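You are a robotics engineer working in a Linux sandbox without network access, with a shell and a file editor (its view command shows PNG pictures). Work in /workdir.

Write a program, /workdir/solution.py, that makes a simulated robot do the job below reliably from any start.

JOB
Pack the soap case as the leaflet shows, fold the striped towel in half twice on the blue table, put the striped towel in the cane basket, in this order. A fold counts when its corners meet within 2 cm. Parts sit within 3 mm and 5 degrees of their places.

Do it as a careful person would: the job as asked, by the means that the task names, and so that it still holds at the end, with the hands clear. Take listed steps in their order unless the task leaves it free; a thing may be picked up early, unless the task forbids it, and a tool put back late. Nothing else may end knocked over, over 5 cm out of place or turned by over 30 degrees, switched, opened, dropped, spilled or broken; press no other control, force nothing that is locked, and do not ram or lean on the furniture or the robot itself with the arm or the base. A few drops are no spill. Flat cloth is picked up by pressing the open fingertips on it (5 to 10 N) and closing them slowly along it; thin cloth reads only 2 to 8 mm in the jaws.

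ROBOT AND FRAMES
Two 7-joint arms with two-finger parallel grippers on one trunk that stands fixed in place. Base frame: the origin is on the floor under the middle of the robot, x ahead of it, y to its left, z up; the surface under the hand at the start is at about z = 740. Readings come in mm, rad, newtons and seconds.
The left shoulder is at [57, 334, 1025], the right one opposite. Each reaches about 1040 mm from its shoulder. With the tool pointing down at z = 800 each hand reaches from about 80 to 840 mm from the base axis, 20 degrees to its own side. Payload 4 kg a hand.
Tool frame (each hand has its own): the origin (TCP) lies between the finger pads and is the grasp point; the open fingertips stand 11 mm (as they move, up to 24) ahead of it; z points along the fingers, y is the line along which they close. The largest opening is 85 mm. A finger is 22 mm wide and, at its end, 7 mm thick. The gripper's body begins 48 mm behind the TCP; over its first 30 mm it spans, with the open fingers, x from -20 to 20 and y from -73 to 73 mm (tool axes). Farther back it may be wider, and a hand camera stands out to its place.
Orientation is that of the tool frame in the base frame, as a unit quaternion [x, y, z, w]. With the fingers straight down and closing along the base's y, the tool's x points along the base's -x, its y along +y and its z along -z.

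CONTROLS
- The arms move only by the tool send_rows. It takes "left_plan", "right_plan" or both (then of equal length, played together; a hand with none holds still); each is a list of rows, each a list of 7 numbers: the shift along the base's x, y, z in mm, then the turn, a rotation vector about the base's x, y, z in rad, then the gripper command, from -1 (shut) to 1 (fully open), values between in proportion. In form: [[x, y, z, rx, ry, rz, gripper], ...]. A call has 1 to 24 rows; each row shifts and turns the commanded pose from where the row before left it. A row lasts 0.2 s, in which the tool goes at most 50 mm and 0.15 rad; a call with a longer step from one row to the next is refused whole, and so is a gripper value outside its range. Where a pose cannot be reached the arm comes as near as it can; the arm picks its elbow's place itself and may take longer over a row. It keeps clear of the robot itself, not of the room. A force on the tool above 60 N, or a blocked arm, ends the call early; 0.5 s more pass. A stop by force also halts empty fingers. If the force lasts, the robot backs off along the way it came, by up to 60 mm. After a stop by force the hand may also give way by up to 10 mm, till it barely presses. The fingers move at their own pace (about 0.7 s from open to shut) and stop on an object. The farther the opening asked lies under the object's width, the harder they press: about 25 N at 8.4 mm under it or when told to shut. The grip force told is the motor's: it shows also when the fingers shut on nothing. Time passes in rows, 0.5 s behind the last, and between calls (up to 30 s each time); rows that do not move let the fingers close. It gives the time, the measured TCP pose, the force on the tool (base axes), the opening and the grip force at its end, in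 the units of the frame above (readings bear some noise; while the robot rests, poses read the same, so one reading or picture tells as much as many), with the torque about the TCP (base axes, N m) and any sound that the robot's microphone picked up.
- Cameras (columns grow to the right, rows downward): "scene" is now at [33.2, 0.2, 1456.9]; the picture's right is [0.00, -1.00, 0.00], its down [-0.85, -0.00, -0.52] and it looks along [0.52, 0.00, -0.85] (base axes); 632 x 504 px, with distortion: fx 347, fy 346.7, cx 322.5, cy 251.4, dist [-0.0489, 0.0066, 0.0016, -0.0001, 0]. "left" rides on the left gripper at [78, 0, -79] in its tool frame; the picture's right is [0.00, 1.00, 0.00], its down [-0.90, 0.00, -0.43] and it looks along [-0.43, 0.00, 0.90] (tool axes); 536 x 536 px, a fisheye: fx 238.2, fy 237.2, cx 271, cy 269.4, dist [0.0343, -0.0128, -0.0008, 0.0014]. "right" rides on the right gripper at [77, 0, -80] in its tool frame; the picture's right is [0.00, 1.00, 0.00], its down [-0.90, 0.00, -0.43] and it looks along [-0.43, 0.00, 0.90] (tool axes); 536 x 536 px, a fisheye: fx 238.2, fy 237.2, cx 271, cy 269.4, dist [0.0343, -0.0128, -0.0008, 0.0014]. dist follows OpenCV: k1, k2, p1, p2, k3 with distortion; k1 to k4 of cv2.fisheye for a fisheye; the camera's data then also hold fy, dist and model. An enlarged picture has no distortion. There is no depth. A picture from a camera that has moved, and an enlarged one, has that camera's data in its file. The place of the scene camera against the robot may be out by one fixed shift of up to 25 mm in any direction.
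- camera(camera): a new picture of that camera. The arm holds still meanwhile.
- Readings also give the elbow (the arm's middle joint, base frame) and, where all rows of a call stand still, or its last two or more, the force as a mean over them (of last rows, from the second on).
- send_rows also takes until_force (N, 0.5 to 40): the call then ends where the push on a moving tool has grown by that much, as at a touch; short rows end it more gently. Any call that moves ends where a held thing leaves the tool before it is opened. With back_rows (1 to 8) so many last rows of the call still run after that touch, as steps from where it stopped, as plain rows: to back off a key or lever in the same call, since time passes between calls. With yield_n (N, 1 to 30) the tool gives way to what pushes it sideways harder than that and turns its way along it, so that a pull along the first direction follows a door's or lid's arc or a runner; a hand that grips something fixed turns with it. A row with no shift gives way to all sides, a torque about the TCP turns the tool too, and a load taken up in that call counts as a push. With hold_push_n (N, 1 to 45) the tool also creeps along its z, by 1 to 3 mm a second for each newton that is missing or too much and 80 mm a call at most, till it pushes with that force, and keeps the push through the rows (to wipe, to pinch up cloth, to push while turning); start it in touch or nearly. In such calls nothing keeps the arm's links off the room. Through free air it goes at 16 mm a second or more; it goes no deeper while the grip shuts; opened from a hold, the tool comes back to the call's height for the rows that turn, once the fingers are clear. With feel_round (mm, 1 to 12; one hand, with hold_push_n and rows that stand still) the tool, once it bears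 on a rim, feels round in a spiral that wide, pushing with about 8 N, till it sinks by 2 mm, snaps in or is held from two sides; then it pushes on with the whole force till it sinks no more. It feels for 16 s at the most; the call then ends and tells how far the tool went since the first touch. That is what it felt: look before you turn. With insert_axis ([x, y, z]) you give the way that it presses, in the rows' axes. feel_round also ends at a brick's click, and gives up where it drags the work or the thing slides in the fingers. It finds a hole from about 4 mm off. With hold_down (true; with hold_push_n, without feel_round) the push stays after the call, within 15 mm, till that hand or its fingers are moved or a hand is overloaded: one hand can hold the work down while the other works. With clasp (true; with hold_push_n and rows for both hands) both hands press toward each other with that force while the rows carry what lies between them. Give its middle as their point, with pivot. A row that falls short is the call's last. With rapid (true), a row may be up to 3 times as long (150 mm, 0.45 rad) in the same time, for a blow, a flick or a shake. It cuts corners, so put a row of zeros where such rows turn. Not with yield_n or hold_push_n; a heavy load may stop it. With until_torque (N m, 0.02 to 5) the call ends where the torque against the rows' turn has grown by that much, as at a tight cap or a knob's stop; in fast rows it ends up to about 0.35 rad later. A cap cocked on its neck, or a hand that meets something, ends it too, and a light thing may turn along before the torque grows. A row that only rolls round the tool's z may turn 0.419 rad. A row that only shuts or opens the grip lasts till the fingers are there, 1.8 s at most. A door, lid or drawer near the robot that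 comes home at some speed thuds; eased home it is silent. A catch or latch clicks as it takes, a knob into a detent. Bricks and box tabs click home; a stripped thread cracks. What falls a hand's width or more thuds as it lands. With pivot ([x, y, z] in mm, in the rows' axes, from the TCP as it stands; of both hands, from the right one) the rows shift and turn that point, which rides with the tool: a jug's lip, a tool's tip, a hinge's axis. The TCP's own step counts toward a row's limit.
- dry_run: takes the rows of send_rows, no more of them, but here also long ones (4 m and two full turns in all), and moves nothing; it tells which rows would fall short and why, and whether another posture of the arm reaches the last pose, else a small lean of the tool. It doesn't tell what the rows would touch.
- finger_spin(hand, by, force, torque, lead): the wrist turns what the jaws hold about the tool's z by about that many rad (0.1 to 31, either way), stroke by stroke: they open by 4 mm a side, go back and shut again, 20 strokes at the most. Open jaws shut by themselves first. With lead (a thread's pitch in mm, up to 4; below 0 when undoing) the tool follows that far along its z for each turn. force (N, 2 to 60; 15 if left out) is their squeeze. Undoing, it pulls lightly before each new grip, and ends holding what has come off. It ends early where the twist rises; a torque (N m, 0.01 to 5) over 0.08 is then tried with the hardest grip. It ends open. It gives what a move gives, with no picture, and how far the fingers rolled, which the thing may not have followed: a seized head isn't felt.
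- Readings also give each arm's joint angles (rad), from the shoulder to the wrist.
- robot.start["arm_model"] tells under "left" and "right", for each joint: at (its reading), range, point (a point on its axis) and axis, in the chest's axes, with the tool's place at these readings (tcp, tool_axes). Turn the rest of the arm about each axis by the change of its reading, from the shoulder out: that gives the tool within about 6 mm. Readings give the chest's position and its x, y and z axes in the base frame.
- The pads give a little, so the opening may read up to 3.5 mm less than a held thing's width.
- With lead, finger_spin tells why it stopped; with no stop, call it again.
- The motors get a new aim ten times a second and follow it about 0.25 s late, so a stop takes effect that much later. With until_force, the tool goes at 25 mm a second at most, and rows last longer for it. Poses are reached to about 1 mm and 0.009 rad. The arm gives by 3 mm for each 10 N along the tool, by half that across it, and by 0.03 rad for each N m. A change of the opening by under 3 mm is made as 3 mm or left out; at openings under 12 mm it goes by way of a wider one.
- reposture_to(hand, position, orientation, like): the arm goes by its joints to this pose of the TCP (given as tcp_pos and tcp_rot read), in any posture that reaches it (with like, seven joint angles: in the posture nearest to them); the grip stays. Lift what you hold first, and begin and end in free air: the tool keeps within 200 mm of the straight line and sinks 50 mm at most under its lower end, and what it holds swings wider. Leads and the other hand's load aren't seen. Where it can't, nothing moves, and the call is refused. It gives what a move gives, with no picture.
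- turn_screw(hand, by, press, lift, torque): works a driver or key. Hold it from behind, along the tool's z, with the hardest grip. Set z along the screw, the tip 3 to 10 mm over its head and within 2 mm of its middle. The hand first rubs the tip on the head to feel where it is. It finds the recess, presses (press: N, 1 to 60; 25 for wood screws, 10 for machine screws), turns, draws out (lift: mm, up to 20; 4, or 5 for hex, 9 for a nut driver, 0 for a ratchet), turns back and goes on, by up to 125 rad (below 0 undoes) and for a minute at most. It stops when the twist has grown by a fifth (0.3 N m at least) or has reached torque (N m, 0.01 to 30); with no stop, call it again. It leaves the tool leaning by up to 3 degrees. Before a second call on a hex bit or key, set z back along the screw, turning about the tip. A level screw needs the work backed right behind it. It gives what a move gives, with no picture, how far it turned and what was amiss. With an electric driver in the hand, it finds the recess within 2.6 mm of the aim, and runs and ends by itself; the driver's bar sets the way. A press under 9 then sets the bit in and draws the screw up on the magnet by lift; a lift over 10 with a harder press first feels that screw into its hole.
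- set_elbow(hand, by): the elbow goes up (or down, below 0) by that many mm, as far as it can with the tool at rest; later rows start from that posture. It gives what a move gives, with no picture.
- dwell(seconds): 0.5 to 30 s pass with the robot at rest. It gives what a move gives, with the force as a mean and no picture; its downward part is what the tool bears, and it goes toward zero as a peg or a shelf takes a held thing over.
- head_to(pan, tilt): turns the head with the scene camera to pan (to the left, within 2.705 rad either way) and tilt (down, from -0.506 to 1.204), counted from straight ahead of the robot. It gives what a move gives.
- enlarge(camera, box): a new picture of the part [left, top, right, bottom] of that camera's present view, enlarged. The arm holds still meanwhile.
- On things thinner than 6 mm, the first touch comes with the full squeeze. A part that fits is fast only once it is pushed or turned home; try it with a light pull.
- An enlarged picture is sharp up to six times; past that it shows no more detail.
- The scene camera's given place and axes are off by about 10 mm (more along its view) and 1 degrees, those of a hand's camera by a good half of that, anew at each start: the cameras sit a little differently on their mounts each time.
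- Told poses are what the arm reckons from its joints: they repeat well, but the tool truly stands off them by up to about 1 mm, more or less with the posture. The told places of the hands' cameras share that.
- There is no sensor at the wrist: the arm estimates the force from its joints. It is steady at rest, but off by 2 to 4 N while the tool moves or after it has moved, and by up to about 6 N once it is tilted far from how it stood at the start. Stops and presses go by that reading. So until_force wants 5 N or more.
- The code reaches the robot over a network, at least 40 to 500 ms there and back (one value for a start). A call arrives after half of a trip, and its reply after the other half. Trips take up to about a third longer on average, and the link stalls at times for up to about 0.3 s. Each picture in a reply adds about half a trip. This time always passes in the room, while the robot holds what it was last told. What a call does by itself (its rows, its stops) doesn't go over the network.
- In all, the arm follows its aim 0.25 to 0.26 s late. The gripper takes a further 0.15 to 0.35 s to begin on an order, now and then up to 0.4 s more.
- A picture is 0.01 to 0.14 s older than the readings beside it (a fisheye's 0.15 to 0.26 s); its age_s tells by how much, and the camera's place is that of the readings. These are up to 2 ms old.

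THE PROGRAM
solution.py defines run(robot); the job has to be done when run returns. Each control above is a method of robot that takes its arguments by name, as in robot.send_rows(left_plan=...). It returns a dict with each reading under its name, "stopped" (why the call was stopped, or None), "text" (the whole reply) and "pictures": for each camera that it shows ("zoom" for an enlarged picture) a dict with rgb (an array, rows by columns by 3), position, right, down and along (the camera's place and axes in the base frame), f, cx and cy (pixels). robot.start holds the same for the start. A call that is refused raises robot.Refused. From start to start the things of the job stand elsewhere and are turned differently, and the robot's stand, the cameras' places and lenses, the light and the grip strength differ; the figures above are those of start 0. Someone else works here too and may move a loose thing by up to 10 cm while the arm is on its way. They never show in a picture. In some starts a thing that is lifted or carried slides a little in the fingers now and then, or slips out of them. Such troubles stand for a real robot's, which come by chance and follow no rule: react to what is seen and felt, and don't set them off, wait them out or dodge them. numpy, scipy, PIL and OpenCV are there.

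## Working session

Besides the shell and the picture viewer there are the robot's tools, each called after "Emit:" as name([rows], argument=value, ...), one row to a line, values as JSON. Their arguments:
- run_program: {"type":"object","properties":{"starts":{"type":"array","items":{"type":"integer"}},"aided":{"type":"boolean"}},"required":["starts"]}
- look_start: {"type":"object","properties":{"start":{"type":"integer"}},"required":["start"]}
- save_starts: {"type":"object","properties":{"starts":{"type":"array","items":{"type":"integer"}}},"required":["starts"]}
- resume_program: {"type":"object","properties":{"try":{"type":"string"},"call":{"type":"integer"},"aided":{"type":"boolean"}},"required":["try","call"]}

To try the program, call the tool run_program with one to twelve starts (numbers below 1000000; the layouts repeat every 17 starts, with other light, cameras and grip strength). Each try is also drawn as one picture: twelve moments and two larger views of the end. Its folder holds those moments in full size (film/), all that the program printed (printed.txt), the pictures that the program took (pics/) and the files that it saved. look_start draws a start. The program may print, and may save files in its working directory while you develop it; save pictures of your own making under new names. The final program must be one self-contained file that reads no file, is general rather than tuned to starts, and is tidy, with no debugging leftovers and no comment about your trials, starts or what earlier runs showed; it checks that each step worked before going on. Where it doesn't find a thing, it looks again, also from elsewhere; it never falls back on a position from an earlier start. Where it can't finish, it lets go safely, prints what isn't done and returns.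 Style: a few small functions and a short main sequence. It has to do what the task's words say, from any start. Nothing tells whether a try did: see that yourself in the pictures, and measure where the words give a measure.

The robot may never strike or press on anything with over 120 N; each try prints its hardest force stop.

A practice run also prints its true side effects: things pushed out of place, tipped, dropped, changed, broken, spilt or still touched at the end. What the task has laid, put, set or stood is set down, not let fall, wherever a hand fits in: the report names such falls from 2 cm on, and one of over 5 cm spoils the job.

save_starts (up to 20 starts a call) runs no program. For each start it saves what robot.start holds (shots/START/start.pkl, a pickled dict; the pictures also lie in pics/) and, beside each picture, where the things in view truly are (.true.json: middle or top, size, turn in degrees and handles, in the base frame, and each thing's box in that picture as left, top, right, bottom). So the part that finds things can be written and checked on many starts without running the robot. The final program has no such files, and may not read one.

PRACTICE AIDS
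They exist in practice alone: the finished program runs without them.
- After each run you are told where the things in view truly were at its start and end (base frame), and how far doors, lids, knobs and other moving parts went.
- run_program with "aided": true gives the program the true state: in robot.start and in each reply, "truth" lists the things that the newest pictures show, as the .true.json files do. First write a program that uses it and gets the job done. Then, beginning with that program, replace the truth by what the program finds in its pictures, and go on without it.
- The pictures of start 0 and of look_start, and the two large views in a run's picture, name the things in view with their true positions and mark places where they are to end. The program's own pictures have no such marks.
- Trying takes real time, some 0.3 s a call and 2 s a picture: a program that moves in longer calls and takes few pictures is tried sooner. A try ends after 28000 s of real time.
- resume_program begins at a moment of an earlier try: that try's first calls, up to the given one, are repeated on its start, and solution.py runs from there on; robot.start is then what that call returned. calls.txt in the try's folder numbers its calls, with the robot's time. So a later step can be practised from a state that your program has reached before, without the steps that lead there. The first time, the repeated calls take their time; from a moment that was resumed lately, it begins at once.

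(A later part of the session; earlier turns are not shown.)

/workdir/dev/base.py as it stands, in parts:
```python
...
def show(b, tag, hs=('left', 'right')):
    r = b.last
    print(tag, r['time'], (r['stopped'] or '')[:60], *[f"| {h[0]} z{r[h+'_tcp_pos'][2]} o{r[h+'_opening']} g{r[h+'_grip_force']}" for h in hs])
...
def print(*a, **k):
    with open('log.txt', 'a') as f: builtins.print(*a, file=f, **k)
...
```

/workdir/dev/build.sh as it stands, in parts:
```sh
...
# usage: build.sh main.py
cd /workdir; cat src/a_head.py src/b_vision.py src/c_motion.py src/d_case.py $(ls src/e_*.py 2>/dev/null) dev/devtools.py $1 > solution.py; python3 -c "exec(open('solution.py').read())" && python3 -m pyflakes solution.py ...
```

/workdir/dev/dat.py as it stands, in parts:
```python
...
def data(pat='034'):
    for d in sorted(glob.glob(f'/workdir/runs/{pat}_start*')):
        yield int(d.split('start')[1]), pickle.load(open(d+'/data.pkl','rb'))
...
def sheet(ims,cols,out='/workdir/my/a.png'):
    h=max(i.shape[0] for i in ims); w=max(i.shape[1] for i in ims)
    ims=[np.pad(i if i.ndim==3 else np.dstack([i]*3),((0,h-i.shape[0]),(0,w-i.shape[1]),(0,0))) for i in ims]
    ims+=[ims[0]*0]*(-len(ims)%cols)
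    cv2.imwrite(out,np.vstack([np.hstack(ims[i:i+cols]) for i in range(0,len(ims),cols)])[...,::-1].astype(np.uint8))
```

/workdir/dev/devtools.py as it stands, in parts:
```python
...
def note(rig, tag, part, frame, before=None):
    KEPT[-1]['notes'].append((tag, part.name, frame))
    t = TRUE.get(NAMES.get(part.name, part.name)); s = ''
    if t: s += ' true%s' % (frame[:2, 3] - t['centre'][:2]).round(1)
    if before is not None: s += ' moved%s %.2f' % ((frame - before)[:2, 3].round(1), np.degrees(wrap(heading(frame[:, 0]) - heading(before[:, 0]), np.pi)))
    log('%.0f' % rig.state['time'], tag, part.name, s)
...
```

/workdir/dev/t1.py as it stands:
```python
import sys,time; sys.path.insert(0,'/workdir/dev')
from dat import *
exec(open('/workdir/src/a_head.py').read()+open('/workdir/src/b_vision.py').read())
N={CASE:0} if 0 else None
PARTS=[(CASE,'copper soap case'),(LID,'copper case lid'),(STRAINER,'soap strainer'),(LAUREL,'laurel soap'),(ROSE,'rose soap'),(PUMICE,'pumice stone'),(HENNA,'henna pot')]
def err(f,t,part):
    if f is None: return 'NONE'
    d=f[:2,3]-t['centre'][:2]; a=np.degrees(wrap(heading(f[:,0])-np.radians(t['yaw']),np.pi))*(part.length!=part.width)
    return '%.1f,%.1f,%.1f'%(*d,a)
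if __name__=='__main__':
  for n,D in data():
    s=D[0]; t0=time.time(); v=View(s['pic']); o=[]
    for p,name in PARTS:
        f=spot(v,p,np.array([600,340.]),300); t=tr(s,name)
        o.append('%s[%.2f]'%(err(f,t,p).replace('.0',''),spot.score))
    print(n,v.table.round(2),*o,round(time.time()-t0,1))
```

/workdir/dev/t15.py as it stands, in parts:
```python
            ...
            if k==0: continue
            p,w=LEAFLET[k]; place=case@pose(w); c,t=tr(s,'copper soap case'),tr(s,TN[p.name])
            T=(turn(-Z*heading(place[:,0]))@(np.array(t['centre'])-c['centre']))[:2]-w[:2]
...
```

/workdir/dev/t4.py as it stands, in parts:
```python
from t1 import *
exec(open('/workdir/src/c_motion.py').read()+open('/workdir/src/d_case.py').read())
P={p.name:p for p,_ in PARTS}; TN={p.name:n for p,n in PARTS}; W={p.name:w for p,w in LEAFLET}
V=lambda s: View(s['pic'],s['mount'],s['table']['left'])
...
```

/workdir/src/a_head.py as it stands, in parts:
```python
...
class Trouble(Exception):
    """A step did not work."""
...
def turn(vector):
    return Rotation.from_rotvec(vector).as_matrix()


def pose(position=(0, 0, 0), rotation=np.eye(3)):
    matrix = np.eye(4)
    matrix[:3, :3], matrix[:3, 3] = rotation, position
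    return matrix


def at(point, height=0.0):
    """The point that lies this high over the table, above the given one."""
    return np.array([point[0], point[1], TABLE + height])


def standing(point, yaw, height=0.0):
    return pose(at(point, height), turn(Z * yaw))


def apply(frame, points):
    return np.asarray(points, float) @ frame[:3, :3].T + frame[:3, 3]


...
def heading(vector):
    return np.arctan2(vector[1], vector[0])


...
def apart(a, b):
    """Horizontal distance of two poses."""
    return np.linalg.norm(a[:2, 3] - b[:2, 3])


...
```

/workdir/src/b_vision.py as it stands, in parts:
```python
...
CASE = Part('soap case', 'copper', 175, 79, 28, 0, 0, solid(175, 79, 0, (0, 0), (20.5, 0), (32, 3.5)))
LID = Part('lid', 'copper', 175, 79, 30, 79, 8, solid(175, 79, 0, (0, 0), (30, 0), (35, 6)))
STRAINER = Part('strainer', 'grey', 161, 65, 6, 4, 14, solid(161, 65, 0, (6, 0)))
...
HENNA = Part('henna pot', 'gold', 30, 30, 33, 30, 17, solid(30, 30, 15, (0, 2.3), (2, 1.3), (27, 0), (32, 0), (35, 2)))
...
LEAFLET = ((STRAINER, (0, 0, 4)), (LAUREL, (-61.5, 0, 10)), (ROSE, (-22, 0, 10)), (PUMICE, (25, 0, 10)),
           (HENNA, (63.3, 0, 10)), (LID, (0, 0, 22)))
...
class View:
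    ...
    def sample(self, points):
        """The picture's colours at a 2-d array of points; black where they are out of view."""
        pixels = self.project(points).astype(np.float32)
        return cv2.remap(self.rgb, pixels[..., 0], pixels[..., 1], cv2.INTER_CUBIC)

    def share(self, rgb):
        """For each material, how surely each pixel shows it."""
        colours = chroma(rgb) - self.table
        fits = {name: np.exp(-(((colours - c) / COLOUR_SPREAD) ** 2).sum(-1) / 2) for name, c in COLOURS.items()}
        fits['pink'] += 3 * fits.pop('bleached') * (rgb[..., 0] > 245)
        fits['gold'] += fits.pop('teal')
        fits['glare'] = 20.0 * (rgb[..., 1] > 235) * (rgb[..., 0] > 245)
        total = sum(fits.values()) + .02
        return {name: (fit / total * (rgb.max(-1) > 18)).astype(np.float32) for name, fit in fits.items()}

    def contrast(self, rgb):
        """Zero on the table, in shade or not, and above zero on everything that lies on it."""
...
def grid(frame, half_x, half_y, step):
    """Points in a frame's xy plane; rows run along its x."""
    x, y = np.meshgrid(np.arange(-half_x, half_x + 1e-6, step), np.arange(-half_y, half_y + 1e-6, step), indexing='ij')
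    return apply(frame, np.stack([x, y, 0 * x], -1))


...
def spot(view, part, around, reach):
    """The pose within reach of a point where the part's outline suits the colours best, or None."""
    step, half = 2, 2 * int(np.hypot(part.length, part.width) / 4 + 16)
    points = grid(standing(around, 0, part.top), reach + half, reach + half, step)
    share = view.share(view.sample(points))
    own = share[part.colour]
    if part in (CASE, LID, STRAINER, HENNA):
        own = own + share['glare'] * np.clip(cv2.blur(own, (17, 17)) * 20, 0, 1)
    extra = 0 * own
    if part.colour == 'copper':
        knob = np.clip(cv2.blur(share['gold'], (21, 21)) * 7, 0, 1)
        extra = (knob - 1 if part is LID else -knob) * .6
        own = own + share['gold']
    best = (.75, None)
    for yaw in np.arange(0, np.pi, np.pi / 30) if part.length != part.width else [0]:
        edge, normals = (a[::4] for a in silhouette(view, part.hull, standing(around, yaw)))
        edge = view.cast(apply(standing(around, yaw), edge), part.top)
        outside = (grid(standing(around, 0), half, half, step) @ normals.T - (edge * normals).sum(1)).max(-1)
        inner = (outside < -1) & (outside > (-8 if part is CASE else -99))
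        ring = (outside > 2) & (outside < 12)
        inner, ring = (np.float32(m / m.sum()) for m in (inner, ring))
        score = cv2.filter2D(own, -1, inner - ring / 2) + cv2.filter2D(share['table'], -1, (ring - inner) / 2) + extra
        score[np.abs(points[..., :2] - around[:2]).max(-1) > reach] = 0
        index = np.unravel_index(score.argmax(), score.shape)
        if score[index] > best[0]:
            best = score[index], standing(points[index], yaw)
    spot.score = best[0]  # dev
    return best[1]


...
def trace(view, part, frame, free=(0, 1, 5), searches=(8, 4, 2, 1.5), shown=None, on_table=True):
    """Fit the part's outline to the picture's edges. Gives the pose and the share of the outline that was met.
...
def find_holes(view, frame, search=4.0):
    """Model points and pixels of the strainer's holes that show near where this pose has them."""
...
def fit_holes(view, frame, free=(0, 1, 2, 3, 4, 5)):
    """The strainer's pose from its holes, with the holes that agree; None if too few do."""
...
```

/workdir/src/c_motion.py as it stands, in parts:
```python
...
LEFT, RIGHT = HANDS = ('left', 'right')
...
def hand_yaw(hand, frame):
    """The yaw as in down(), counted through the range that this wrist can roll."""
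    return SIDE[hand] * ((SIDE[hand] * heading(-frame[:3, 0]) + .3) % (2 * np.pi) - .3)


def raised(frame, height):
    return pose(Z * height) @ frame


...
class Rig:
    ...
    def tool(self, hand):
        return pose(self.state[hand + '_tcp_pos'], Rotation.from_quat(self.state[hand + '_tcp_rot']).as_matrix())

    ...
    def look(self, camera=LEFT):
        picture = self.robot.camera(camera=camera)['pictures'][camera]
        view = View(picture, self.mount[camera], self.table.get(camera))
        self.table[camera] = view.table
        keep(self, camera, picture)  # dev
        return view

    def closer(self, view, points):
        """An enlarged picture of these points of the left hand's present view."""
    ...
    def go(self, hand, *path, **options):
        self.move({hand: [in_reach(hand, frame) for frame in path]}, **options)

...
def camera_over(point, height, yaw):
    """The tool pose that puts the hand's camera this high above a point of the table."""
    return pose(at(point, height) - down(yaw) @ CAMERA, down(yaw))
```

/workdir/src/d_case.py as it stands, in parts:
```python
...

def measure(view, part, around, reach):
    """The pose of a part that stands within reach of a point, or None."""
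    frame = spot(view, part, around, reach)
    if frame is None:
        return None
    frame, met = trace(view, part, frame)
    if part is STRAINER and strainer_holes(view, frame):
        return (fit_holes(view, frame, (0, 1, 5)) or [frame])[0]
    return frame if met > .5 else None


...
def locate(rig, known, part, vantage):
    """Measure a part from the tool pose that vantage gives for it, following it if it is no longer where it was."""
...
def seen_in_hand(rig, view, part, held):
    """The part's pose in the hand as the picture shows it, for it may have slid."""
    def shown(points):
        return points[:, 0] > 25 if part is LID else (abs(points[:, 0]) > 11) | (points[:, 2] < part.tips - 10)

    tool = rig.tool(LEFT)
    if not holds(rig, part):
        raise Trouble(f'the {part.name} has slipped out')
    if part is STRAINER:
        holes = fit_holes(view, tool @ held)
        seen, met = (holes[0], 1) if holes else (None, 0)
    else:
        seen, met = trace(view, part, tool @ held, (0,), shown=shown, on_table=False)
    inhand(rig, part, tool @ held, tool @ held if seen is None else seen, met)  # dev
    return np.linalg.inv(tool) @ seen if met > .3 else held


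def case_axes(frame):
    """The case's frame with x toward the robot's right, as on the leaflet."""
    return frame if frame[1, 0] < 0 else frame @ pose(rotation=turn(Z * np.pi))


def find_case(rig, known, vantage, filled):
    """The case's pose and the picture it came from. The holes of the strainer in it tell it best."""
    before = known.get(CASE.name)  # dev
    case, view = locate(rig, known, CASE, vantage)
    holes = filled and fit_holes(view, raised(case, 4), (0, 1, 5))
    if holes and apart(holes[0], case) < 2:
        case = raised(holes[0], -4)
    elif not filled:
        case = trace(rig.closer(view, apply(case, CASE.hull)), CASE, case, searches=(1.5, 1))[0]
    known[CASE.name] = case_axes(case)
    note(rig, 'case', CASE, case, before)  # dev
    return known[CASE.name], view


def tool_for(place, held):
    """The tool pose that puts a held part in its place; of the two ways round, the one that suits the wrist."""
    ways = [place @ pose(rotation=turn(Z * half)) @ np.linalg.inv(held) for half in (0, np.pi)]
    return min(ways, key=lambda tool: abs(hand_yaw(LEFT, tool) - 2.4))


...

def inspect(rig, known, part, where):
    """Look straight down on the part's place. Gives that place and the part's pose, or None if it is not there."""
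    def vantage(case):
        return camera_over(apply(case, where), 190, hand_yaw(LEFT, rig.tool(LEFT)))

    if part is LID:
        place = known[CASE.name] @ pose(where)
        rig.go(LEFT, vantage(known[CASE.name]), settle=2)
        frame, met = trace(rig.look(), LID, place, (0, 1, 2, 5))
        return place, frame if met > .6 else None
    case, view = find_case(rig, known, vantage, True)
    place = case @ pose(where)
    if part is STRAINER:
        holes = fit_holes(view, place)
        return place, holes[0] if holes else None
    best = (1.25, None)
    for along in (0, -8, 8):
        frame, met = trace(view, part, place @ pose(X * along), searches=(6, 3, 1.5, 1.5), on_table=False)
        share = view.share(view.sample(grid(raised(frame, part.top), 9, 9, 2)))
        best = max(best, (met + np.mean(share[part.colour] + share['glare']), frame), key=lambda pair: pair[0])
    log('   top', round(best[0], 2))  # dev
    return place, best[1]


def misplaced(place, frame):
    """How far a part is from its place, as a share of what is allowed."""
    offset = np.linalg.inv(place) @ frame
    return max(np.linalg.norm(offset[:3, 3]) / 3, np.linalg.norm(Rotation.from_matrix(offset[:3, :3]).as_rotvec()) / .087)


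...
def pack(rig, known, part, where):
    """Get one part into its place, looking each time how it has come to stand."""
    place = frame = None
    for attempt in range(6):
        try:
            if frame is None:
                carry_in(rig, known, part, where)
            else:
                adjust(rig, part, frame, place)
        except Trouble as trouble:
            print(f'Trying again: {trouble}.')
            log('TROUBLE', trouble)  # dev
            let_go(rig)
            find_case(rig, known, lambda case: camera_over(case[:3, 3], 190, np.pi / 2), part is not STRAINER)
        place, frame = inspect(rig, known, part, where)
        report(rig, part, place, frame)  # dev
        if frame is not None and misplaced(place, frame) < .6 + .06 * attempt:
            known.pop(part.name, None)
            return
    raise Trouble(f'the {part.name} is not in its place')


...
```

```bash
cd /workdir; for d in runs/037_*; do echo "== ${d: -3} $(grep '=>' $d/log.txt | grep -v None | sed 's/   => //; s/ foot.*yaw/ y/; s/ tilt 0//; s/ soap//; s/ stone//; s/ pot//; s/\[[^]]*\] //; s/true //; s/  */ /g' | tr '\n' '|' | cut -c1-330)"; done; grep -A3 'pick pumice' runs/037_start728/log.txt | head -8; grep -h 'down.*missing [1-9]' runs/037*/log.txt | cut -c1-70; grep -B4 -A1 'slipped' runs/037_start7{15,21,26}/log.txt | cut -c14-130
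```

```text
== 714 strainer 0.11 [-1.1 -0.9] y 0|laurel 0.23 [-61.1 0.2] y 0|rose 0.13 [-22. 0.5] y 0|pumice 0.5 [22.1 0.5] y 35|henna 0.11 [63.1 -0.1] y -21|lid 0.16 [1.1 0.9] y 0|
== 715 strainer 0.02 [0. 0.] y 0|laurel 0.08 [-61.1 -0.3] y 0|rose 0.17 [-22.1 0.4] y 0|pumice 0.57 [23. 0.5] y 11|henna 0.24 [63.2 -0.3] y 76|lid 0.37 [-1. -0.1] y 0|
== 717 strainer 0.1 [0. 0.] y 0|laurel 3.22 [-61.1 -0.2] y 0|laurel 3.13 [-64.1 0.4] y 0|laurel 3.36 [-64.1 0.1] y 1|laurel 1.1 [-64.1 0.1] y 0|laurel 0.21 [-61. -0.7] y 0|rose 0.24 [-21. 0.1] y 1|pumice 0.59 [25.1 -1.8] y -12|henna 0.3 [63.1 -0.3] y 9|lid 0.37 [ 0. -1.] y 0|
== 721 strainer 0.05 [0.1 1. ] y 0|laurel 0.37 [-61.1 1.3] y 0|rose 0.18 [-21. 0.5] y 0|pumice 0.08 [25.1 1.3] y 85|
== 723 strainer 0.13 [0. 0.] y 0|laurel 0.38 [-60.8 0.2] y 0|rose 0.18 [-23.3 0.2] y 0|pumice 0.29 [23.3 -0.2] y -10|henna 0.16 [62.8 0. ] y 89|lid 0.43 [-0.2 1. ] y 0|
== 724 strainer 0.1 [0. 0.] y 1|laurel 0.18 [-61.8 0.7] y 0|rose 0.13 [-22.4 0.7] y 0|pumice 0.14 [24.2 0.7] y -77|henna 0.29 [63.8 -0.6] y -40|lid 0.22 [0. 0.] y 0|
== 725 strainer 0.1 [0. 0.] y 0|laurel 0.36 [-60.9 0.8] y 0|rose 0.16 [-21.6 0.6] y 0|pumice 0.14 [25. 0.5] y 83|henna 0.24 [64. -0.5] y -10|lid 0.26 [0.3 1. ] y 0|
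== 726 strainer 0.04 [-0. -1.] y 0|laurel 0.18 [-62.1 -0.6] y 0|rose 0.41 [-23.1 -1.1] y 0|pumice 0.31 [25. -0.9] y 16|henna 1.2 [60. -1.4] y 34|henna 0.19 [63. -0.5] y 34|lid 0.21 [ 1. -0.] y 0|
== 727 strainer 0.03 [-1. 0.1] y 0|laurel 0.11 [-62.2 0.4] y 0|rose 0.44 [-23. 1.] y 0|pumice 0.41 [24.2 0.9] y 56|henna 0.31 [62.2 -0.5] y -47|lid 0.34 [ 1. -0.1] y 0|
== 728 strainer 0.06 [0. 0.] y -1|laurel 0.11 [-61.2 0.4] y -1|rose 0.18 [-22.1 -0.1] y -1|pumice 1.54 [-288.1 34.6] y -18|pumice 0.92 [-288. 35.2] y -18|pumice 0.97 [-288. 34.9] y -18|pumice 0.91 [-288. 34.8] y -18|pumice 1.19 [-288.1 34.6] y -18|pumice 1.01 [-288.1 34.3] y -18|
120 pick pumice stone  true[0.6 0.7]
   grip 0.0 22.5 [-0.1 -0.1 -0.5]
TROUBLE the pumice stone is not in the jaws
133 case soap case  true[0.8 0.9] moved[-0.3  0.4] 0.16
   down (0, 0) missing 1.1 [ 0.2 -0.1] [-0.9, -1.1, 4.1] []
   down (0, 0) missing 2.7 [0.6 0.1] [-0.2, -0.2, 2.2] []
   down (0, 0) missing 12.8 [ 0.4 -0.1] [-0.2, -0.1, -2.5] []
   down (1, 0) missing 12.7 [ 0.5 -0.3] [-0.8, 0.4, -2.8] []
   down (-1, 0) missing 2.8 [-0.4  0.4] [-0.5, 0.7, -2.1] []
   down (0, 0) missing 5.1 [ 0.2 -0.5] [0.8, -0.7, 0.6] []
   down (1, 0) missing 5.1 [-0.1  0. ] [0.0, -0.8, -1.1] []
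   down (0, 0) missing 3.6 [-0.1  0. ] [-0.9, -1.1, -0.1] []
   down (0, 0) missing 3.1 [ 0.1 -1. ] [1.3, 0.3, 0.6] []
   down (0, 0) missing 13.7 [ 0.3 -0.1] [1.3, 1.0, -1.6] []
   down (1, 0) missing 8.9 [-0.2 -0.4] [0.6, 0.3, 0.0] []
   down (-1, 0) missing 6.1 [0.5 0.2] [0.8, -0.5, -0.7] []
   down (0, 1) missing 4.0 [0.1 0.6] [0.3, 1.0, 1.4] []
t715/log.txt-48 pick strainer  true[-0.3 -0.1]
t715/log.txt-   grip 4.0 21.2 [0.6 0.4 0.4]
t715/log.txt-    stop stopped in row 5 (left hand): the held thing left the tool; the comman
t715/log.txt-58 case soap case  true[-0.2 -1.1] moved[-1.4  0.1] 2.10
t715/log.txt:TROUBLE the strainer has slipped out
t715/log.txt-65 case soap case  true[-0.6 -0.6] moved[-0.5  0.5] 0.08

t721/log.txt-70 pick laurel soap  true[ 1.  -0.8]
t721/log.txt-   grip 52.1 25.6 [-0.5 -0.   0.7]
t721/log.txt-    stop stopped in row 12 (left hand): the held thing left the tool; the comma
t721/log.txt-80 case soap case  true[ 1.3 -1.3] moved[-0.2 -0.1] -0.04
t721/log.txt:TROUBLE the laurel soap has slipped out
t721/log.txt-86 case soap case  true[ 1.3 -1.2] moved[-0.   0.1] 0.02

t726/log.txt-40 pick strainer  true[-0.5 -0.2]
t726/log.txt-   grip 4.0 38.1 [ 0.5 -0.6  0.2]
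t726/log.txt-    stop stopped in row 4 (left hand): the held thing left the tool; the comman
t726/log.txt-50 case soap case  true[-1.4 -0.5] moved[-2.1 -2. ] 2.28
t726/log.txt:TROUBLE the strainer has slipped out
t726/log.txt-58 case soap case  true[-1.4 -0.1] moved[0.  0.4] -0.03

t726/log.txt-117 pick rose soap  true[-0.9 -0.8]
t726/log.txt-   grip 52.0 41.3 [-0.4 -0.7 -0.3]
t726/log.txt-    stop stopped in row 5 (left hand): the held thing left the tool; the comman
t726/log.txt-127 case soap case  true[-1.4  0.2] moved[0.2 0.2] 0.05
t726/log.txt:TROUBLE the rose soap has slipped out
t726/log.txt-132 case soap case  true[-1.3  0.3] moved[0. 0.] -0.02
```

```bash
cd /workdir/dev && cat > t14.py <<'E'
from t4 import *
ims=[]
for n,D in data('037'):
    if n==721:
        for s in [s for s in D if s['time']>330 and s['tag'].startswith('locate/carry')][:3]:
            v=V(s); c=at(tr(s,'henna pot')['centre']); f=spot(v,HENNA,c,30); print(spot.score, f is not None and [(g[:2,3]-c[:2],m) for g,m in [trace(v,HENNA,f),trace(v,HENNA,f,on_table=False)]])
        ims.append(v.rgb)
    if n==728: ims.append([s for s in D if s['notes'] and s['notes'][0][:2]==('pick','pumice stone')][0]['pic']['rgb'])
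sheet(ims,2)
E
python3 t14.py
```

```text
0.75 False
0.75 False
0.75 False
```

View /workdir/my/a.png

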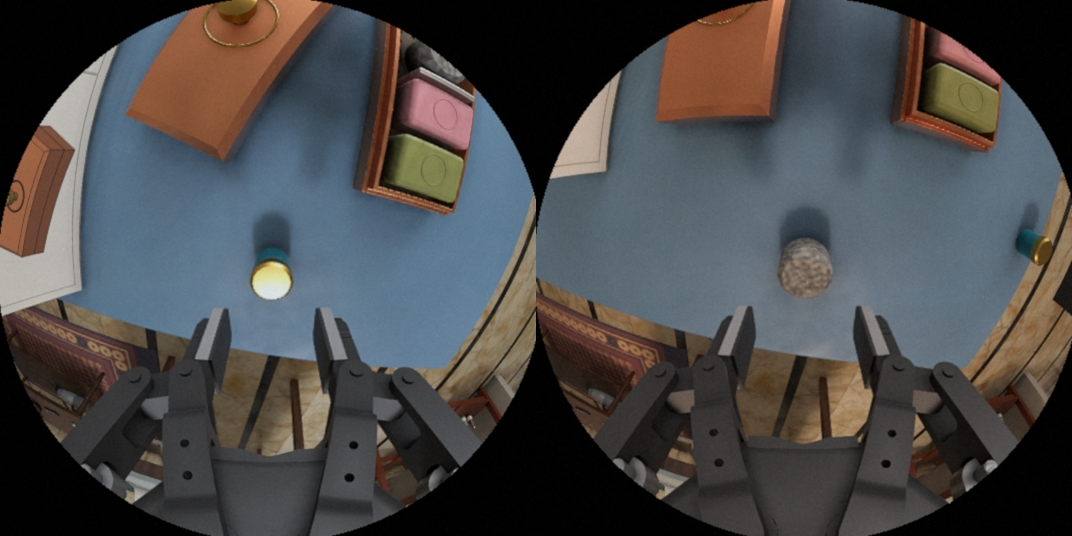

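```bash
cd /workdir/dev && cat > t14.py <<'E'
from t4 import *
ims=[]
for n,D in data('037'):
    for s in D:
        if 'inspect' in s['tag'] and s['notes']:
            v=V(s); case=case_axes(s['notes'][0][2])
            k=np.argmin([np.linalg.norm((apply(case,w)-v.frame[:3,3])[:2]) for p,w in LEAFLET[:5]])
            p,w=LEAFLET[k]; place=case@pose(w)
            if (n==717 and k==1 and len(ims)<6) or (k==3 and n!=728):
                im=v.sample(grid(place@pose((0,0,33)),35,35,.35)).clip(0,255).astype(np.uint8); o=[]
                for al in (0,-8,8):
                    f,m=trace(v,p,place@pose(X*al),searches=(6,3,1.5,1.5),on_table=False); d=np.linalg.inv(place)@f
                    o.append('%5.1f %5.1f [%.2f %.2f]'%(*d[:2,3],m,v.share(v.sample(grid(raised(f,p.top),9,9,2)))[p.colour].mean()))
                c,t=tr(s,'copper soap case'),tr(s,TN[p.name]); T=(turn(-Z*heading(place[:,0]))@(np.array(t['centre'])-c['centre']))[:2]-w[:2]
                print(n,p.name[:4],*o,T.round(1)); cv2.drawMarker(im,(100,100),(255,255,0),0,8); cv2.putText(im,str(n),(2,14),0,.5,(255,255,255)); ims.append(im)
sheet(ims,7)
E
python3 t14.py; cd ..; for p in pumice henna lid; do grep -h -A4 "pick $p" runs/037*/log.txt | grep 'in hand' | sed 's/.*hand//; s/\[[^]]*\]//2' | tr -s ' ' | tr '\n' '|'; echo; done;  grep -h -A8 'pick laurel' runs/037_start717/log.txt | cut -c1-100
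```

```text
714 pumi  -1.5   0.1 [0.83 0.89]  -4.9  -1.2 [0.46 0.89]   1.1   1.0 [0.44 0.89] [-2.9  0.5]
715 pumi  -1.6   0.6 [0.66 0.87]  -4.9  -0.3 [0.56 0.87]   1.3   0.6 [0.44 0.86] [-2.   0.5]
717 laur   2.3  -0.1 [0.59 0.93]  -6.5  -0.0 [0.59 0.52]   9.7  -0.1 [1.00 0.94] [ 0.4 -0.2]
717 laur   5.2   0.1 [0.56 0.93]  -6.0  -1.0 [0.60 0.54]   9.4   0.1 [0.86 0.94] [-2.6  0.4]
717 laur   6.0  -0.5 [0.64 0.93]  -4.4  -0.7 [0.62 0.56]  10.1  -0.5 [0.72 0.94] [-2.6  0.1]
717 laur  -3.3   0.2 [0.72 0.94]  -3.3   0.2 [0.72 0.94]   8.7   0.3 [0.54 0.71] [-2.6  0.1]
717 pumi  -0.3  -1.7 [0.83 0.89]  -9.6  -1.1 [0.52 0.90]   2.5  -0.2 [0.51 0.89] [ 0.1 -1.8]
721 pumi   0.2   0.0 [0.69 0.89]  -8.8  -1.8 [0.51 0.89]   2.6  -0.6 [0.49 0.89] [0.1 1.3]
723 pumi  -0.5  -0.7 [0.75 0.89]  -4.0  -0.2 [0.60 0.89]   2.5  -0.4 [0.48 0.89] [-1.7 -0.2]
724 pumi  -0.4  -0.0 [0.85 0.89]  -4.6  -1.6 [0.50 0.89]   1.3  -3.2 [0.47 0.89] [-0.8  0.7]
725 pumi  -0.4   0.1 [0.72 0.90]  -4.5   0.8 [0.53 0.89]  -0.4   0.1 [0.73 0.90] [-0.   0.5]
726 pumi   0.9  -0.1 [0.71 0.88]  -9.3  -1.1 [0.51 0.89]   3.7  -0.4 [0.44 0.88] [-0.  -0.9]
727 pumi  -0.8   0.9 [0.72 0.90]  -4.6  -0.3 [0.42 0.90]  -0.8   0.9 [0.74 0.90] [-0.8  0.9]
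 [ 1.9 0. -0. ] 0.59 true [ 0.3 -0.4 -0.6] tilt 0| [ 2.8 -0. 0. ] 0.54 true [ 0.6 -0.1 -2.9] tilt 0| [-0.1 0. 0. ] 0.63 true [ 0.5 -0.9 0.1] tilt 1| [-0.9 0. 0. ] 0.81 true [-1.9 -0.3 -0.2] tilt 0| [ 0.1 0. -0. ] 0.96 true [-0.7 1.2 -0.3] tilt 0| [ 0.5 0. -0. ] 0.76 true [-0.6 -0.4 0.1] tilt 1| [0.2 0. 0. ] 0.91 true [-0.6 -0. -0.2] tilt 0| [0.8 0. 0. ] 0.72 true [ 0.8 -0. 0. ] tilt 0| [0.6 0. 0. ] 0.97 true [0.6 0.9 0.3] tilt 0|
 [-0.9 0. 0. ] 0.58 true [-0.7 -0.2 0.3] tilt 0| [-0.3 -0. 0. ] 0.92 true [-1.2 0.4 -0.7] tilt 0| [ 0.4 -0. 0. ] 0.84 true [ 1.3 -0.4 -0.4] tilt 0| [ 0.3 0. -0. ] 0.97 true [ 0.8 0.5 -0.1] tilt 0| [-0.1 0. 0. ] 0.73 true [-0.4 -0.2 -0.4] tilt 0| [-0. 0. -0.] 0.68 true [0.4 0. 0.6] tilt 1| [1.9 0. 0. ] 0.39 true [-0.6 0.4 -3.6] tilt 2| [0.2 0. 0. ] 0.69 true [0.9 0.6 0.2] tilt 0|
 [-0.5 0. 0. ] 0.41 true [-0.9 -0.4 0.1] tilt 0| [-0.3 -0. 0. ] 0.67 true [-1. -0.2 -0.7] tilt 1| [ 0.2 -0. 0. ] 0.67 true [ 0.5 -0.6 -0. ] tilt 0| [ 0.5 -0. -0. ] 0.67 true [0.7 0.3 0. ] tilt 0| [-0. 0. -0.] 0.98 true [-1.3 -0. 0. ] tilt 0| [-0.2 0. 0. ] 0.68 true [-0.4 0.3 -0.3] tilt 0| [-0.1 0. 0. ] 0.7 true [ 0.2 0.2 -0. ] tilt 0| [-0.2 0. -0. ] 1.0 true [ 0.5 -0.2 0.4] tilt 0|
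71 pick laurel soap  true[0.4 1.2]
   grip 52.1 22.9 [-0.4 -0.1  0.3]
78 case soap case  true[0.3 0.7] moved[-0.4  0.4] -0.01
   in hand [ 0.3  0.  -0. ] [-0.  0. -0.] 0.68 true [ 1.5 -0.4 -0.2] tilt 0
   down (0, 0) missing 0.2 [ 0.2 -0.2] [-0.6, 0.1, -0.7] []
    stop stopped in row 4 (left hand): the force on the tool changed by as much
   press 0.1 []
89 case soap case  true[ 1.  10.4] moved[0.6 9.8] -0.03
   top 1.94
```

View /workdir/my/a.png

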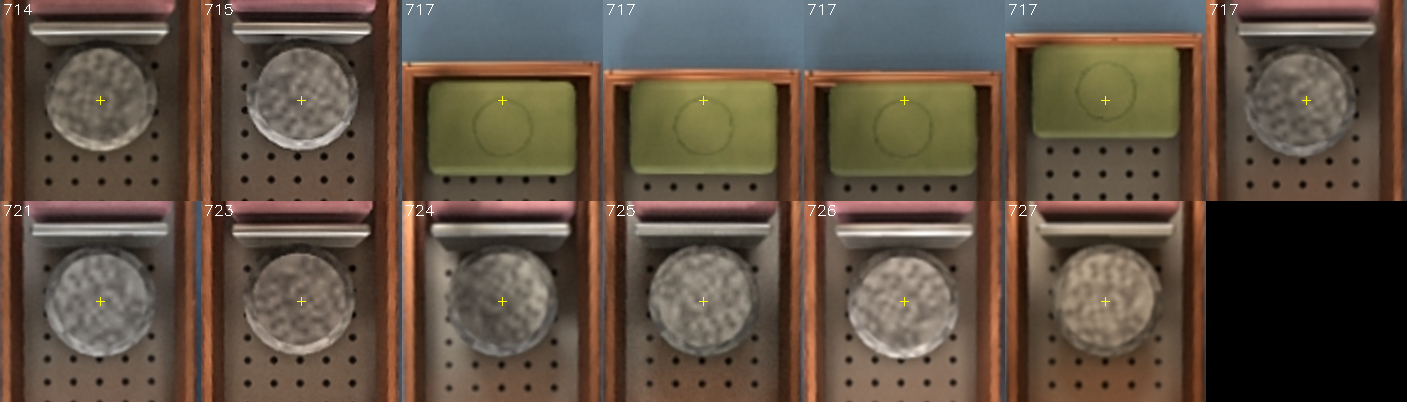

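```bash
cd /workdir/dev && cat > t14.py <<'E'
from t4 import *
for n,D in data('037'):
    o=[]
    for s in D:
        if s['notes'] and s['notes'][0][0]=='case' and s['cam']=='left':
            v=V(s); t=tr(s,'copper soap case'); c=standing(t['centre'],np.radians(t['yaw']))
            f=spot(v,CASE,c[:3,3],30)
            if f is None: o.append('NONE'); continue
            g,m=trace(v,CASE,f); h,mh=trace(v,CASE,c,searches=(4,2,1.5)); e=lambda a:(np.linalg.inv(c)@a)[:2,3]
            if abs(e(g)).max()>2.2 or abs(e(f)).max()>5 or m<.7: o.append('%s %.2f%s>%s %.2f (%.2f)'%(s['tag'][17:21],spot.score,e(f).round(),e(g).round(1),m,mh))
    print(n,*o,sep=' | ')
E
python3 t14.py
```

```text
714 | insp 0.89[0. 0.]>[1.1 0.5] 0.69 (0.69)
715
717 | insp 0.93[-4. -0.]>[-10.2   0.7] 0.79 (0.81) | insp 0.92[-14.  -0.]>[-13.1   0.3] 0.73 (0.76) | insp 0.92[-14.   1.]>[-13.3   0.8] 0.76 (0.79) | insp 0.86[0. 0.]>[0.2 0.3] 0.68 (0.68)
721
723
724
725 | insp 0.80[ 2. -1.]>[1.4 0.7] 0.69 (0.69)
726
727 | insp 0.84[0. 0.]>[-0.1 -0. ] 0.69 (0.69)
728
```

```bash
cd /workdir && python3 - <<'E'
p='src/d_case.py'; s=open(p).read()
def rep(a,b):
    global s
    assert a in s, a
    s=s.replace(a,b)
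old=s[s.index("def find_case("):s.index("def tool_for(")]
rep(old,'''def by_holes(view, case):
    """The case's pose made finer by the holes of the strainer in it, if enough of them show."""
    holes = fit_holes(view, raised(case, 4), (0, 1, 5))
    return raised(holes[0], -4) if holes and apart(holes[0], case) < 2 else case


def find_case(rig, known, vantage, filled):
    """The case's pose and the picture it came from."""
    before = known.get(CASE.name)  # dev
    case, view = locate(rig, known, CASE, vantage)
    if filled:
        case = by_holes(view, case)
    else:
        case = trace(rig.closer(view, apply(case, CASE.hull)), CASE, case, searches=(1.5, 1))[0]
    known[CASE.name] = case_axes(case)
    note(rig, 'case', CASE, case, before)  # dev
    return known[CASE.name], view


''')
old=s[s.index("def inspect("):s.index("def misplaced(")]
rep(old,'''def found_in_case(view, part, case, where):
    """The pose of a part that stands at or near its place in the case, or None."""
    place = case @ pose(where)
    if part is STRAINER:
        return (fit_holes(view, place) or [None])[0]
    holes = find_holes(view, raised(case, 4), 1.5)[0]
    log('   holes under', np.sum(np.linalg.norm((holes - where)[:, :2], axis=1) < 16))  # dev
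    if np.sum(np.linalg.norm((holes - where)[:, :2], axis=1) < 16) > 5:
        return None
    best = (1.25, None)
    for along in (0, -8, 8):
        frame, met = trace(view, part, place @ pose(X * along), searches=(6, 3, 1.5, 1.5), on_table=False)
        share = view.share(view.sample(grid(raised(frame, part.top), 9, 9, 2)))
        best = max(best, (met + np.mean(share[part.colour] + share['glare']), frame), key=lambda pair: pair[0])
    log('   top', round(best[0], 2))  # dev
    return best[1]


def inspect(rig, known, part, where):
    """Look straight down on the part's place. Gives that place and the part's pose, or None if it is not there."""
    for _ in range(3):
        before = known[CASE.name]
        rig.go(LEFT, camera_over(apply(before, where), 190, hand_yaw(LEFT, rig.tool(LEFT))), settle=2)
        view = rig.look()
        if part is LID:
            frame, met = trace(view, LID, before @ pose(where), (0, 1, 2, 5), (5, 3, 1.5))
            return before @ pose(where), frame if met > .6 else None
        case, met = trace(view, CASE, before, searches=(3, 1.5))
        log('   case met', round(met, 2), round(apart(case, before), 1))  # dev
        if met > .55 and apart(case, before) < 2.5:
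            known[CASE.name] = case = by_holes(view, case)
            note(rig, 'case', CASE, case, before)  # dev
            return case @ pose(where), found_in_case(view, part, case, where)
        find_case(rig, known, above, part is not STRAINER)
    raise Trouble('the soap case does not stay in its place')


''')
rep("lambda case: camera_over(case[:3, 3], 190, np.pi / 2), part is not STRAINER)","above, part is not STRAINER)")
rep("def measure(","def above(frame):\n    return camera_over(frame[:3, 3], 210, np.pi / 2)\n\n\ndef measure(")
rep("misplaced(place, frame) < .6 + .06 * attempt:","misplaced(place, frame) < .5 + .08 * attempt:")
rep("""    return np.linalg.inv(tool) @ seen if met > .3 else held
""","""    if met < .3:
        raise Trouble(f'the {part.name} lies askew in the jaws')
    return np.linalg.inv(tool) @ seen
""")
open(p,'w').write(s)
p='src/b_vision.py'; s=open(p).read()
rep("""        own = own + share['glare'] * np.clip(cv2.blur(own, (17, 17)) * 20, 0, 1)
""","""        own = np.maximum(own, share['glare'] * np.clip(cv2.blur(own, (17, 17)) * 20, 0, 1))
""")
rep("""        fits['glare'] = 20.0 * (rgb[..., 1] > 235) * (rgb[..., 0] > 245)
        total = sum(fits.values()) + .02
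        return {name: (fit / total * (rgb.max(-1) > 18)).astype(np.float32) for name, fit in fits.items()}
""","""        total = sum(fits.values()) + .02
        fits['glare'] = total * (rgb[..., 0] > 235) * (rgb[..., 1] > 200)
        return {name: (fit / total * (rgb.max(-1) > 18)).astype(np.float32) for name, fit in fits.items()}
""")
open(p,'w').write(s)
p='src/d_case.py'; s=open(p).read()
rep("np.mean(share[part.colour] + share['glare'])","np.maximum(share[part.colour], share['glare']).mean()")
open(p,'w').write(s)
E
cd dev; cat > t16.py <<'E'
from t4 import *
log=lambda *a: o.append(a[1])
import t4; t4.log=log
for n,D in data('037'):
    o=[]; w2=[]
    for s in D:
        if s['cam']!='left' or not s['mount'].any(): continue
        v=V(s)
        if n==721 and s['time']>330 and s['time']<350 and s['tag'].startswith('locate/carry'):
            c=at(tr(s,'henna pot')['centre']); f=spot(v,HENNA,c,30); print('henna',spot.score, f is not None and [((g[:2,3]-c[:2]).round(1),m) for g,m in [trace(v,HENNA,f),trace(v,HENNA,f,on_table=False)]])
        if 'inspect' in s['tag'] and s['notes']:
            case=case_axes(s['notes'][0][2]); k=np.argmin([np.linalg.norm((apply(case,w)-v.frame[:3,3])[:2]) for p,w in LEAFLET[:5]])
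            if k: r=found_in_case(v,LEAFLET[k][0],case,LEAFLET[k][1]); o.append('|')
            w2.append(round(trace(v,CASE,case,searches=(3,1.5))[1],2))
    print(n,*o,'case',min(w2))
E
python3 t16.py
```

```text
714 1 1.91 | 0 1.96 | 1 1.72 | 0 1.93 | case 0.69
715 0 1.95 | 0 1.95 | 1 1.52 | 0 1.89 | case 0.72
717 0 1.94 | 0 1.79 | 0 1.66 | 0 1.66 | 1 1.89 | 0 1.72 | 1 1.72 | 0 1.87 | case 0.68
henna 0.75 False
henna 1.0219954 [(array([ 0.8, -0.7]), np.float64(0.6375)), (array([ 1.2, -0.8]), np.float64(0.5625))]
721 9 | 0 1.93 | 0 1.88 | 4 1.58 | 7 | 7 | 7 | 7 | 7 | 7 | case 0.76
723 1 1.94 | 1 1.95 | 2 1.64 | 0 1.96 | case 0.71
724 1 1.79 | 0 1.78 | 2 1.74 | 0 1.91 | case 0.7
725 1 1.88 | 0 1.63 | 1 1.63 | 0 1.82 | case 0.69
726 0 1.72 | 9 | 0 1.95 | 1 1.59 | 0 1.76 | 0 1.83 | case 0.7
727 0 1.72 | 0 1.83 | 2 1.64 | 0 1.92 | case 0.7
728 0 1.94 | 0 1.95 | 8 | 8 | 8 | 8 | 8 | 8 | case 0.76
```

```bash
cd /workdir/dev && cat > t14.py <<'E'
from t4 import *
ims=[]
for n,D in data('037'):
    if n!=721: continue
    for s in D:
        if s['tag'].startswith('locate/carry') and s['time']>150 and len(ims)<12:
            v=V(s); t=tr(s,'henna pot'); c=at(t['centre']); f=spot(v,HENNA,c,30)
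            if np.linalg.norm((v.frame[:3,3]-c)[:2])>110: continue
            print(s['time'],t['centre'],round(spot.score,2),f is not None and round(trace(v,HENNA,f)[1],2),end=' | ')
            G=v.sample(grid(standing(c,0,33),50,50,.5)); sh=v.share(G); ims+=[G.clip(0,255),np.dstack([sh['gold'],sh['glare'],sh['table']])*255]
sheet(ims,6)
E
python3 t14.py
```

```text
176.8 [676.0, 524.0, 757.0] 1.2 0.82 | 178.4 [676.0, 524.0, 757.0] 0.75 False | 188.4 [676.0, 524.0, 757.0] 0.75 False | 198.4 [676.0, 524.0, 757.0] 0.75 False | 209.1 [676.0, 524.0, 757.0] 0.75 False | 219.0 [676.0, 524.0, 757.0] 0.75 False | 
```

View /workdir/my/a.png

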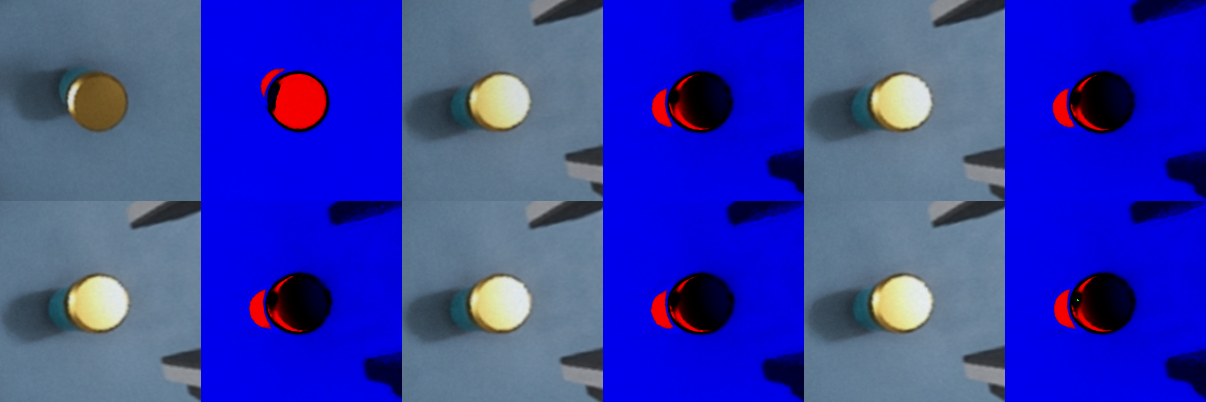

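```bash
cd /workdir && python3 - <<'E'
p='src/b_vision.py'; s=open(p).read()
def rep(a,b):
    global s
    assert a in s, a
    s=s.replace(a,b)
rep("total * (rgb[..., 0] > 235) * (rgb[..., 1] > 200)","total * (rgb[..., :2].min(-1) > 190)")
rep("3 * fits.pop('bleached') * (rgb[..., 0] > 245)","2 * fits.pop('bleached') * (rgb[..., 0] > 215)")
open(p,'w').write(s)
E
cd dev; python3 t14.py; echo; cat > t17.py <<'E'
from t4 import *
mx=[]
for run in('036','037'):
  for n,D in data(run):
    mx.append(np.percentile(np.array([s['pic']['rgb'].reshape(-1,3) for s in D[:3]]).reshape(-1,3),99.99,axis=0).astype(int).tolist())
    s=next((s for s in D if s['tag'].startswith('survey') and s['mount'].any()),None)
    if s is None: continue
    v=V(s); o=[]
    for name,p in P.items():
        t=tr(s,TN[name]); f=spot(v,p,at(v.frame[:3,3]),300)
        o.append('%s %s'%(name[:4],'--' if f is None else '%.2f%s'%(spot.score,'' if np.linalg.norm(f[:2,3]-t['centre'][:2])<12 else '!%d'%np.linalg.norm(f[:2,3]-t['centre'][:2]))))
    print(n,*o)
print(mx)
E
python3 t17.py
```

```text
176.8 [676.0, 524.0, 757.0] 1.24 0.82 | 178.4 [676.0, 524.0, 757.0] 1.15 0.66 | 188.4 [676.0, 524.0, 757.0] 1.11 0.69 | 198.4 [676.0, 524.0, 757.0] 1.14 0.72 | 209.1 [676.0, 524.0, 757.0] 1.09 0.62 | 219.0 [676.0, 524.0, 757.0] 1.15 0.65 | 
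716 soap 1.16 lid 1.24 stra 1.29 laur 1.31 rose 1.09 pumi 1.12 henn 1.10
719 soap 1.13 lid 1.35 stra 1.31 laur 1.26 rose 1.35 pumi 1.21 henn 1.21
720 soap 1.16 lid 1.30 stra 1.24 laur 1.14 rose 1.23 pumi 1.10 henn 1.10
722 soap 1.01 lid 1.36 stra 1.31 laur 1.24 rose 1.26 pumi 1.19 henn 1.22
714 soap 1.12 lid 1.27 stra 1.17 laur 1.19 rose 1.22 pumi 1.16 henn 0.94
715 soap 1.16 lid 1.35 stra 1.29 laur 1.20 rose 1.23 pumi 1.12 henn 1.09
717 soap 1.22 lid 1.27 stra 1.22 laur 1.20 rose 0.98 pumi 1.00 henn 1.07
721 soap 1.23 lid 1.32 stra 1.29 laur 1.17!12 rose 1.13 pumi 1.03 henn 1.15
723 soap 1.05 lid 1.24 stra 1.27 laur 1.37 rose 1.29 pumi 1.20 henn 1.17
724 soap 1.16 lid 1.30 stra 1.24 laur 1.28 rose 1.13 pumi 1.16 henn 1.16
725 soap 1.16 lid 1.30 stra 1.29 laur 1.24 rose 1.22 pumi 1.07 henn 1.22
726 soap 1.18 lid 1.32 stra 1.26 laur 1.32 rose 1.09 pumi 1.15 henn 1.07
727 soap 1.14 lid 1.33 stra 1.32 laur 1.23 rose 1.14 pumi 1.02 henn --
728 soap 1.18 lid 1.27 stra 1.19 laur 1.32 rose 1.10 pumi 1.13 henn 1.09
[[255, 255, 246], [255, 243, 227], [255, 255, 255], [255, 255, 255], [255, 255, 255], [255, 255, 255], [248, 247, 247], [255, 255, 255], [255, 255, 245], [252, 231, 224], [255, 255, 255], [249, 253, 253], [255, 246, 244], [255, 255, 255], [255, 255, 255], [255, 255, 255], [255, 255, 255], [255, 253, 250]]
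```

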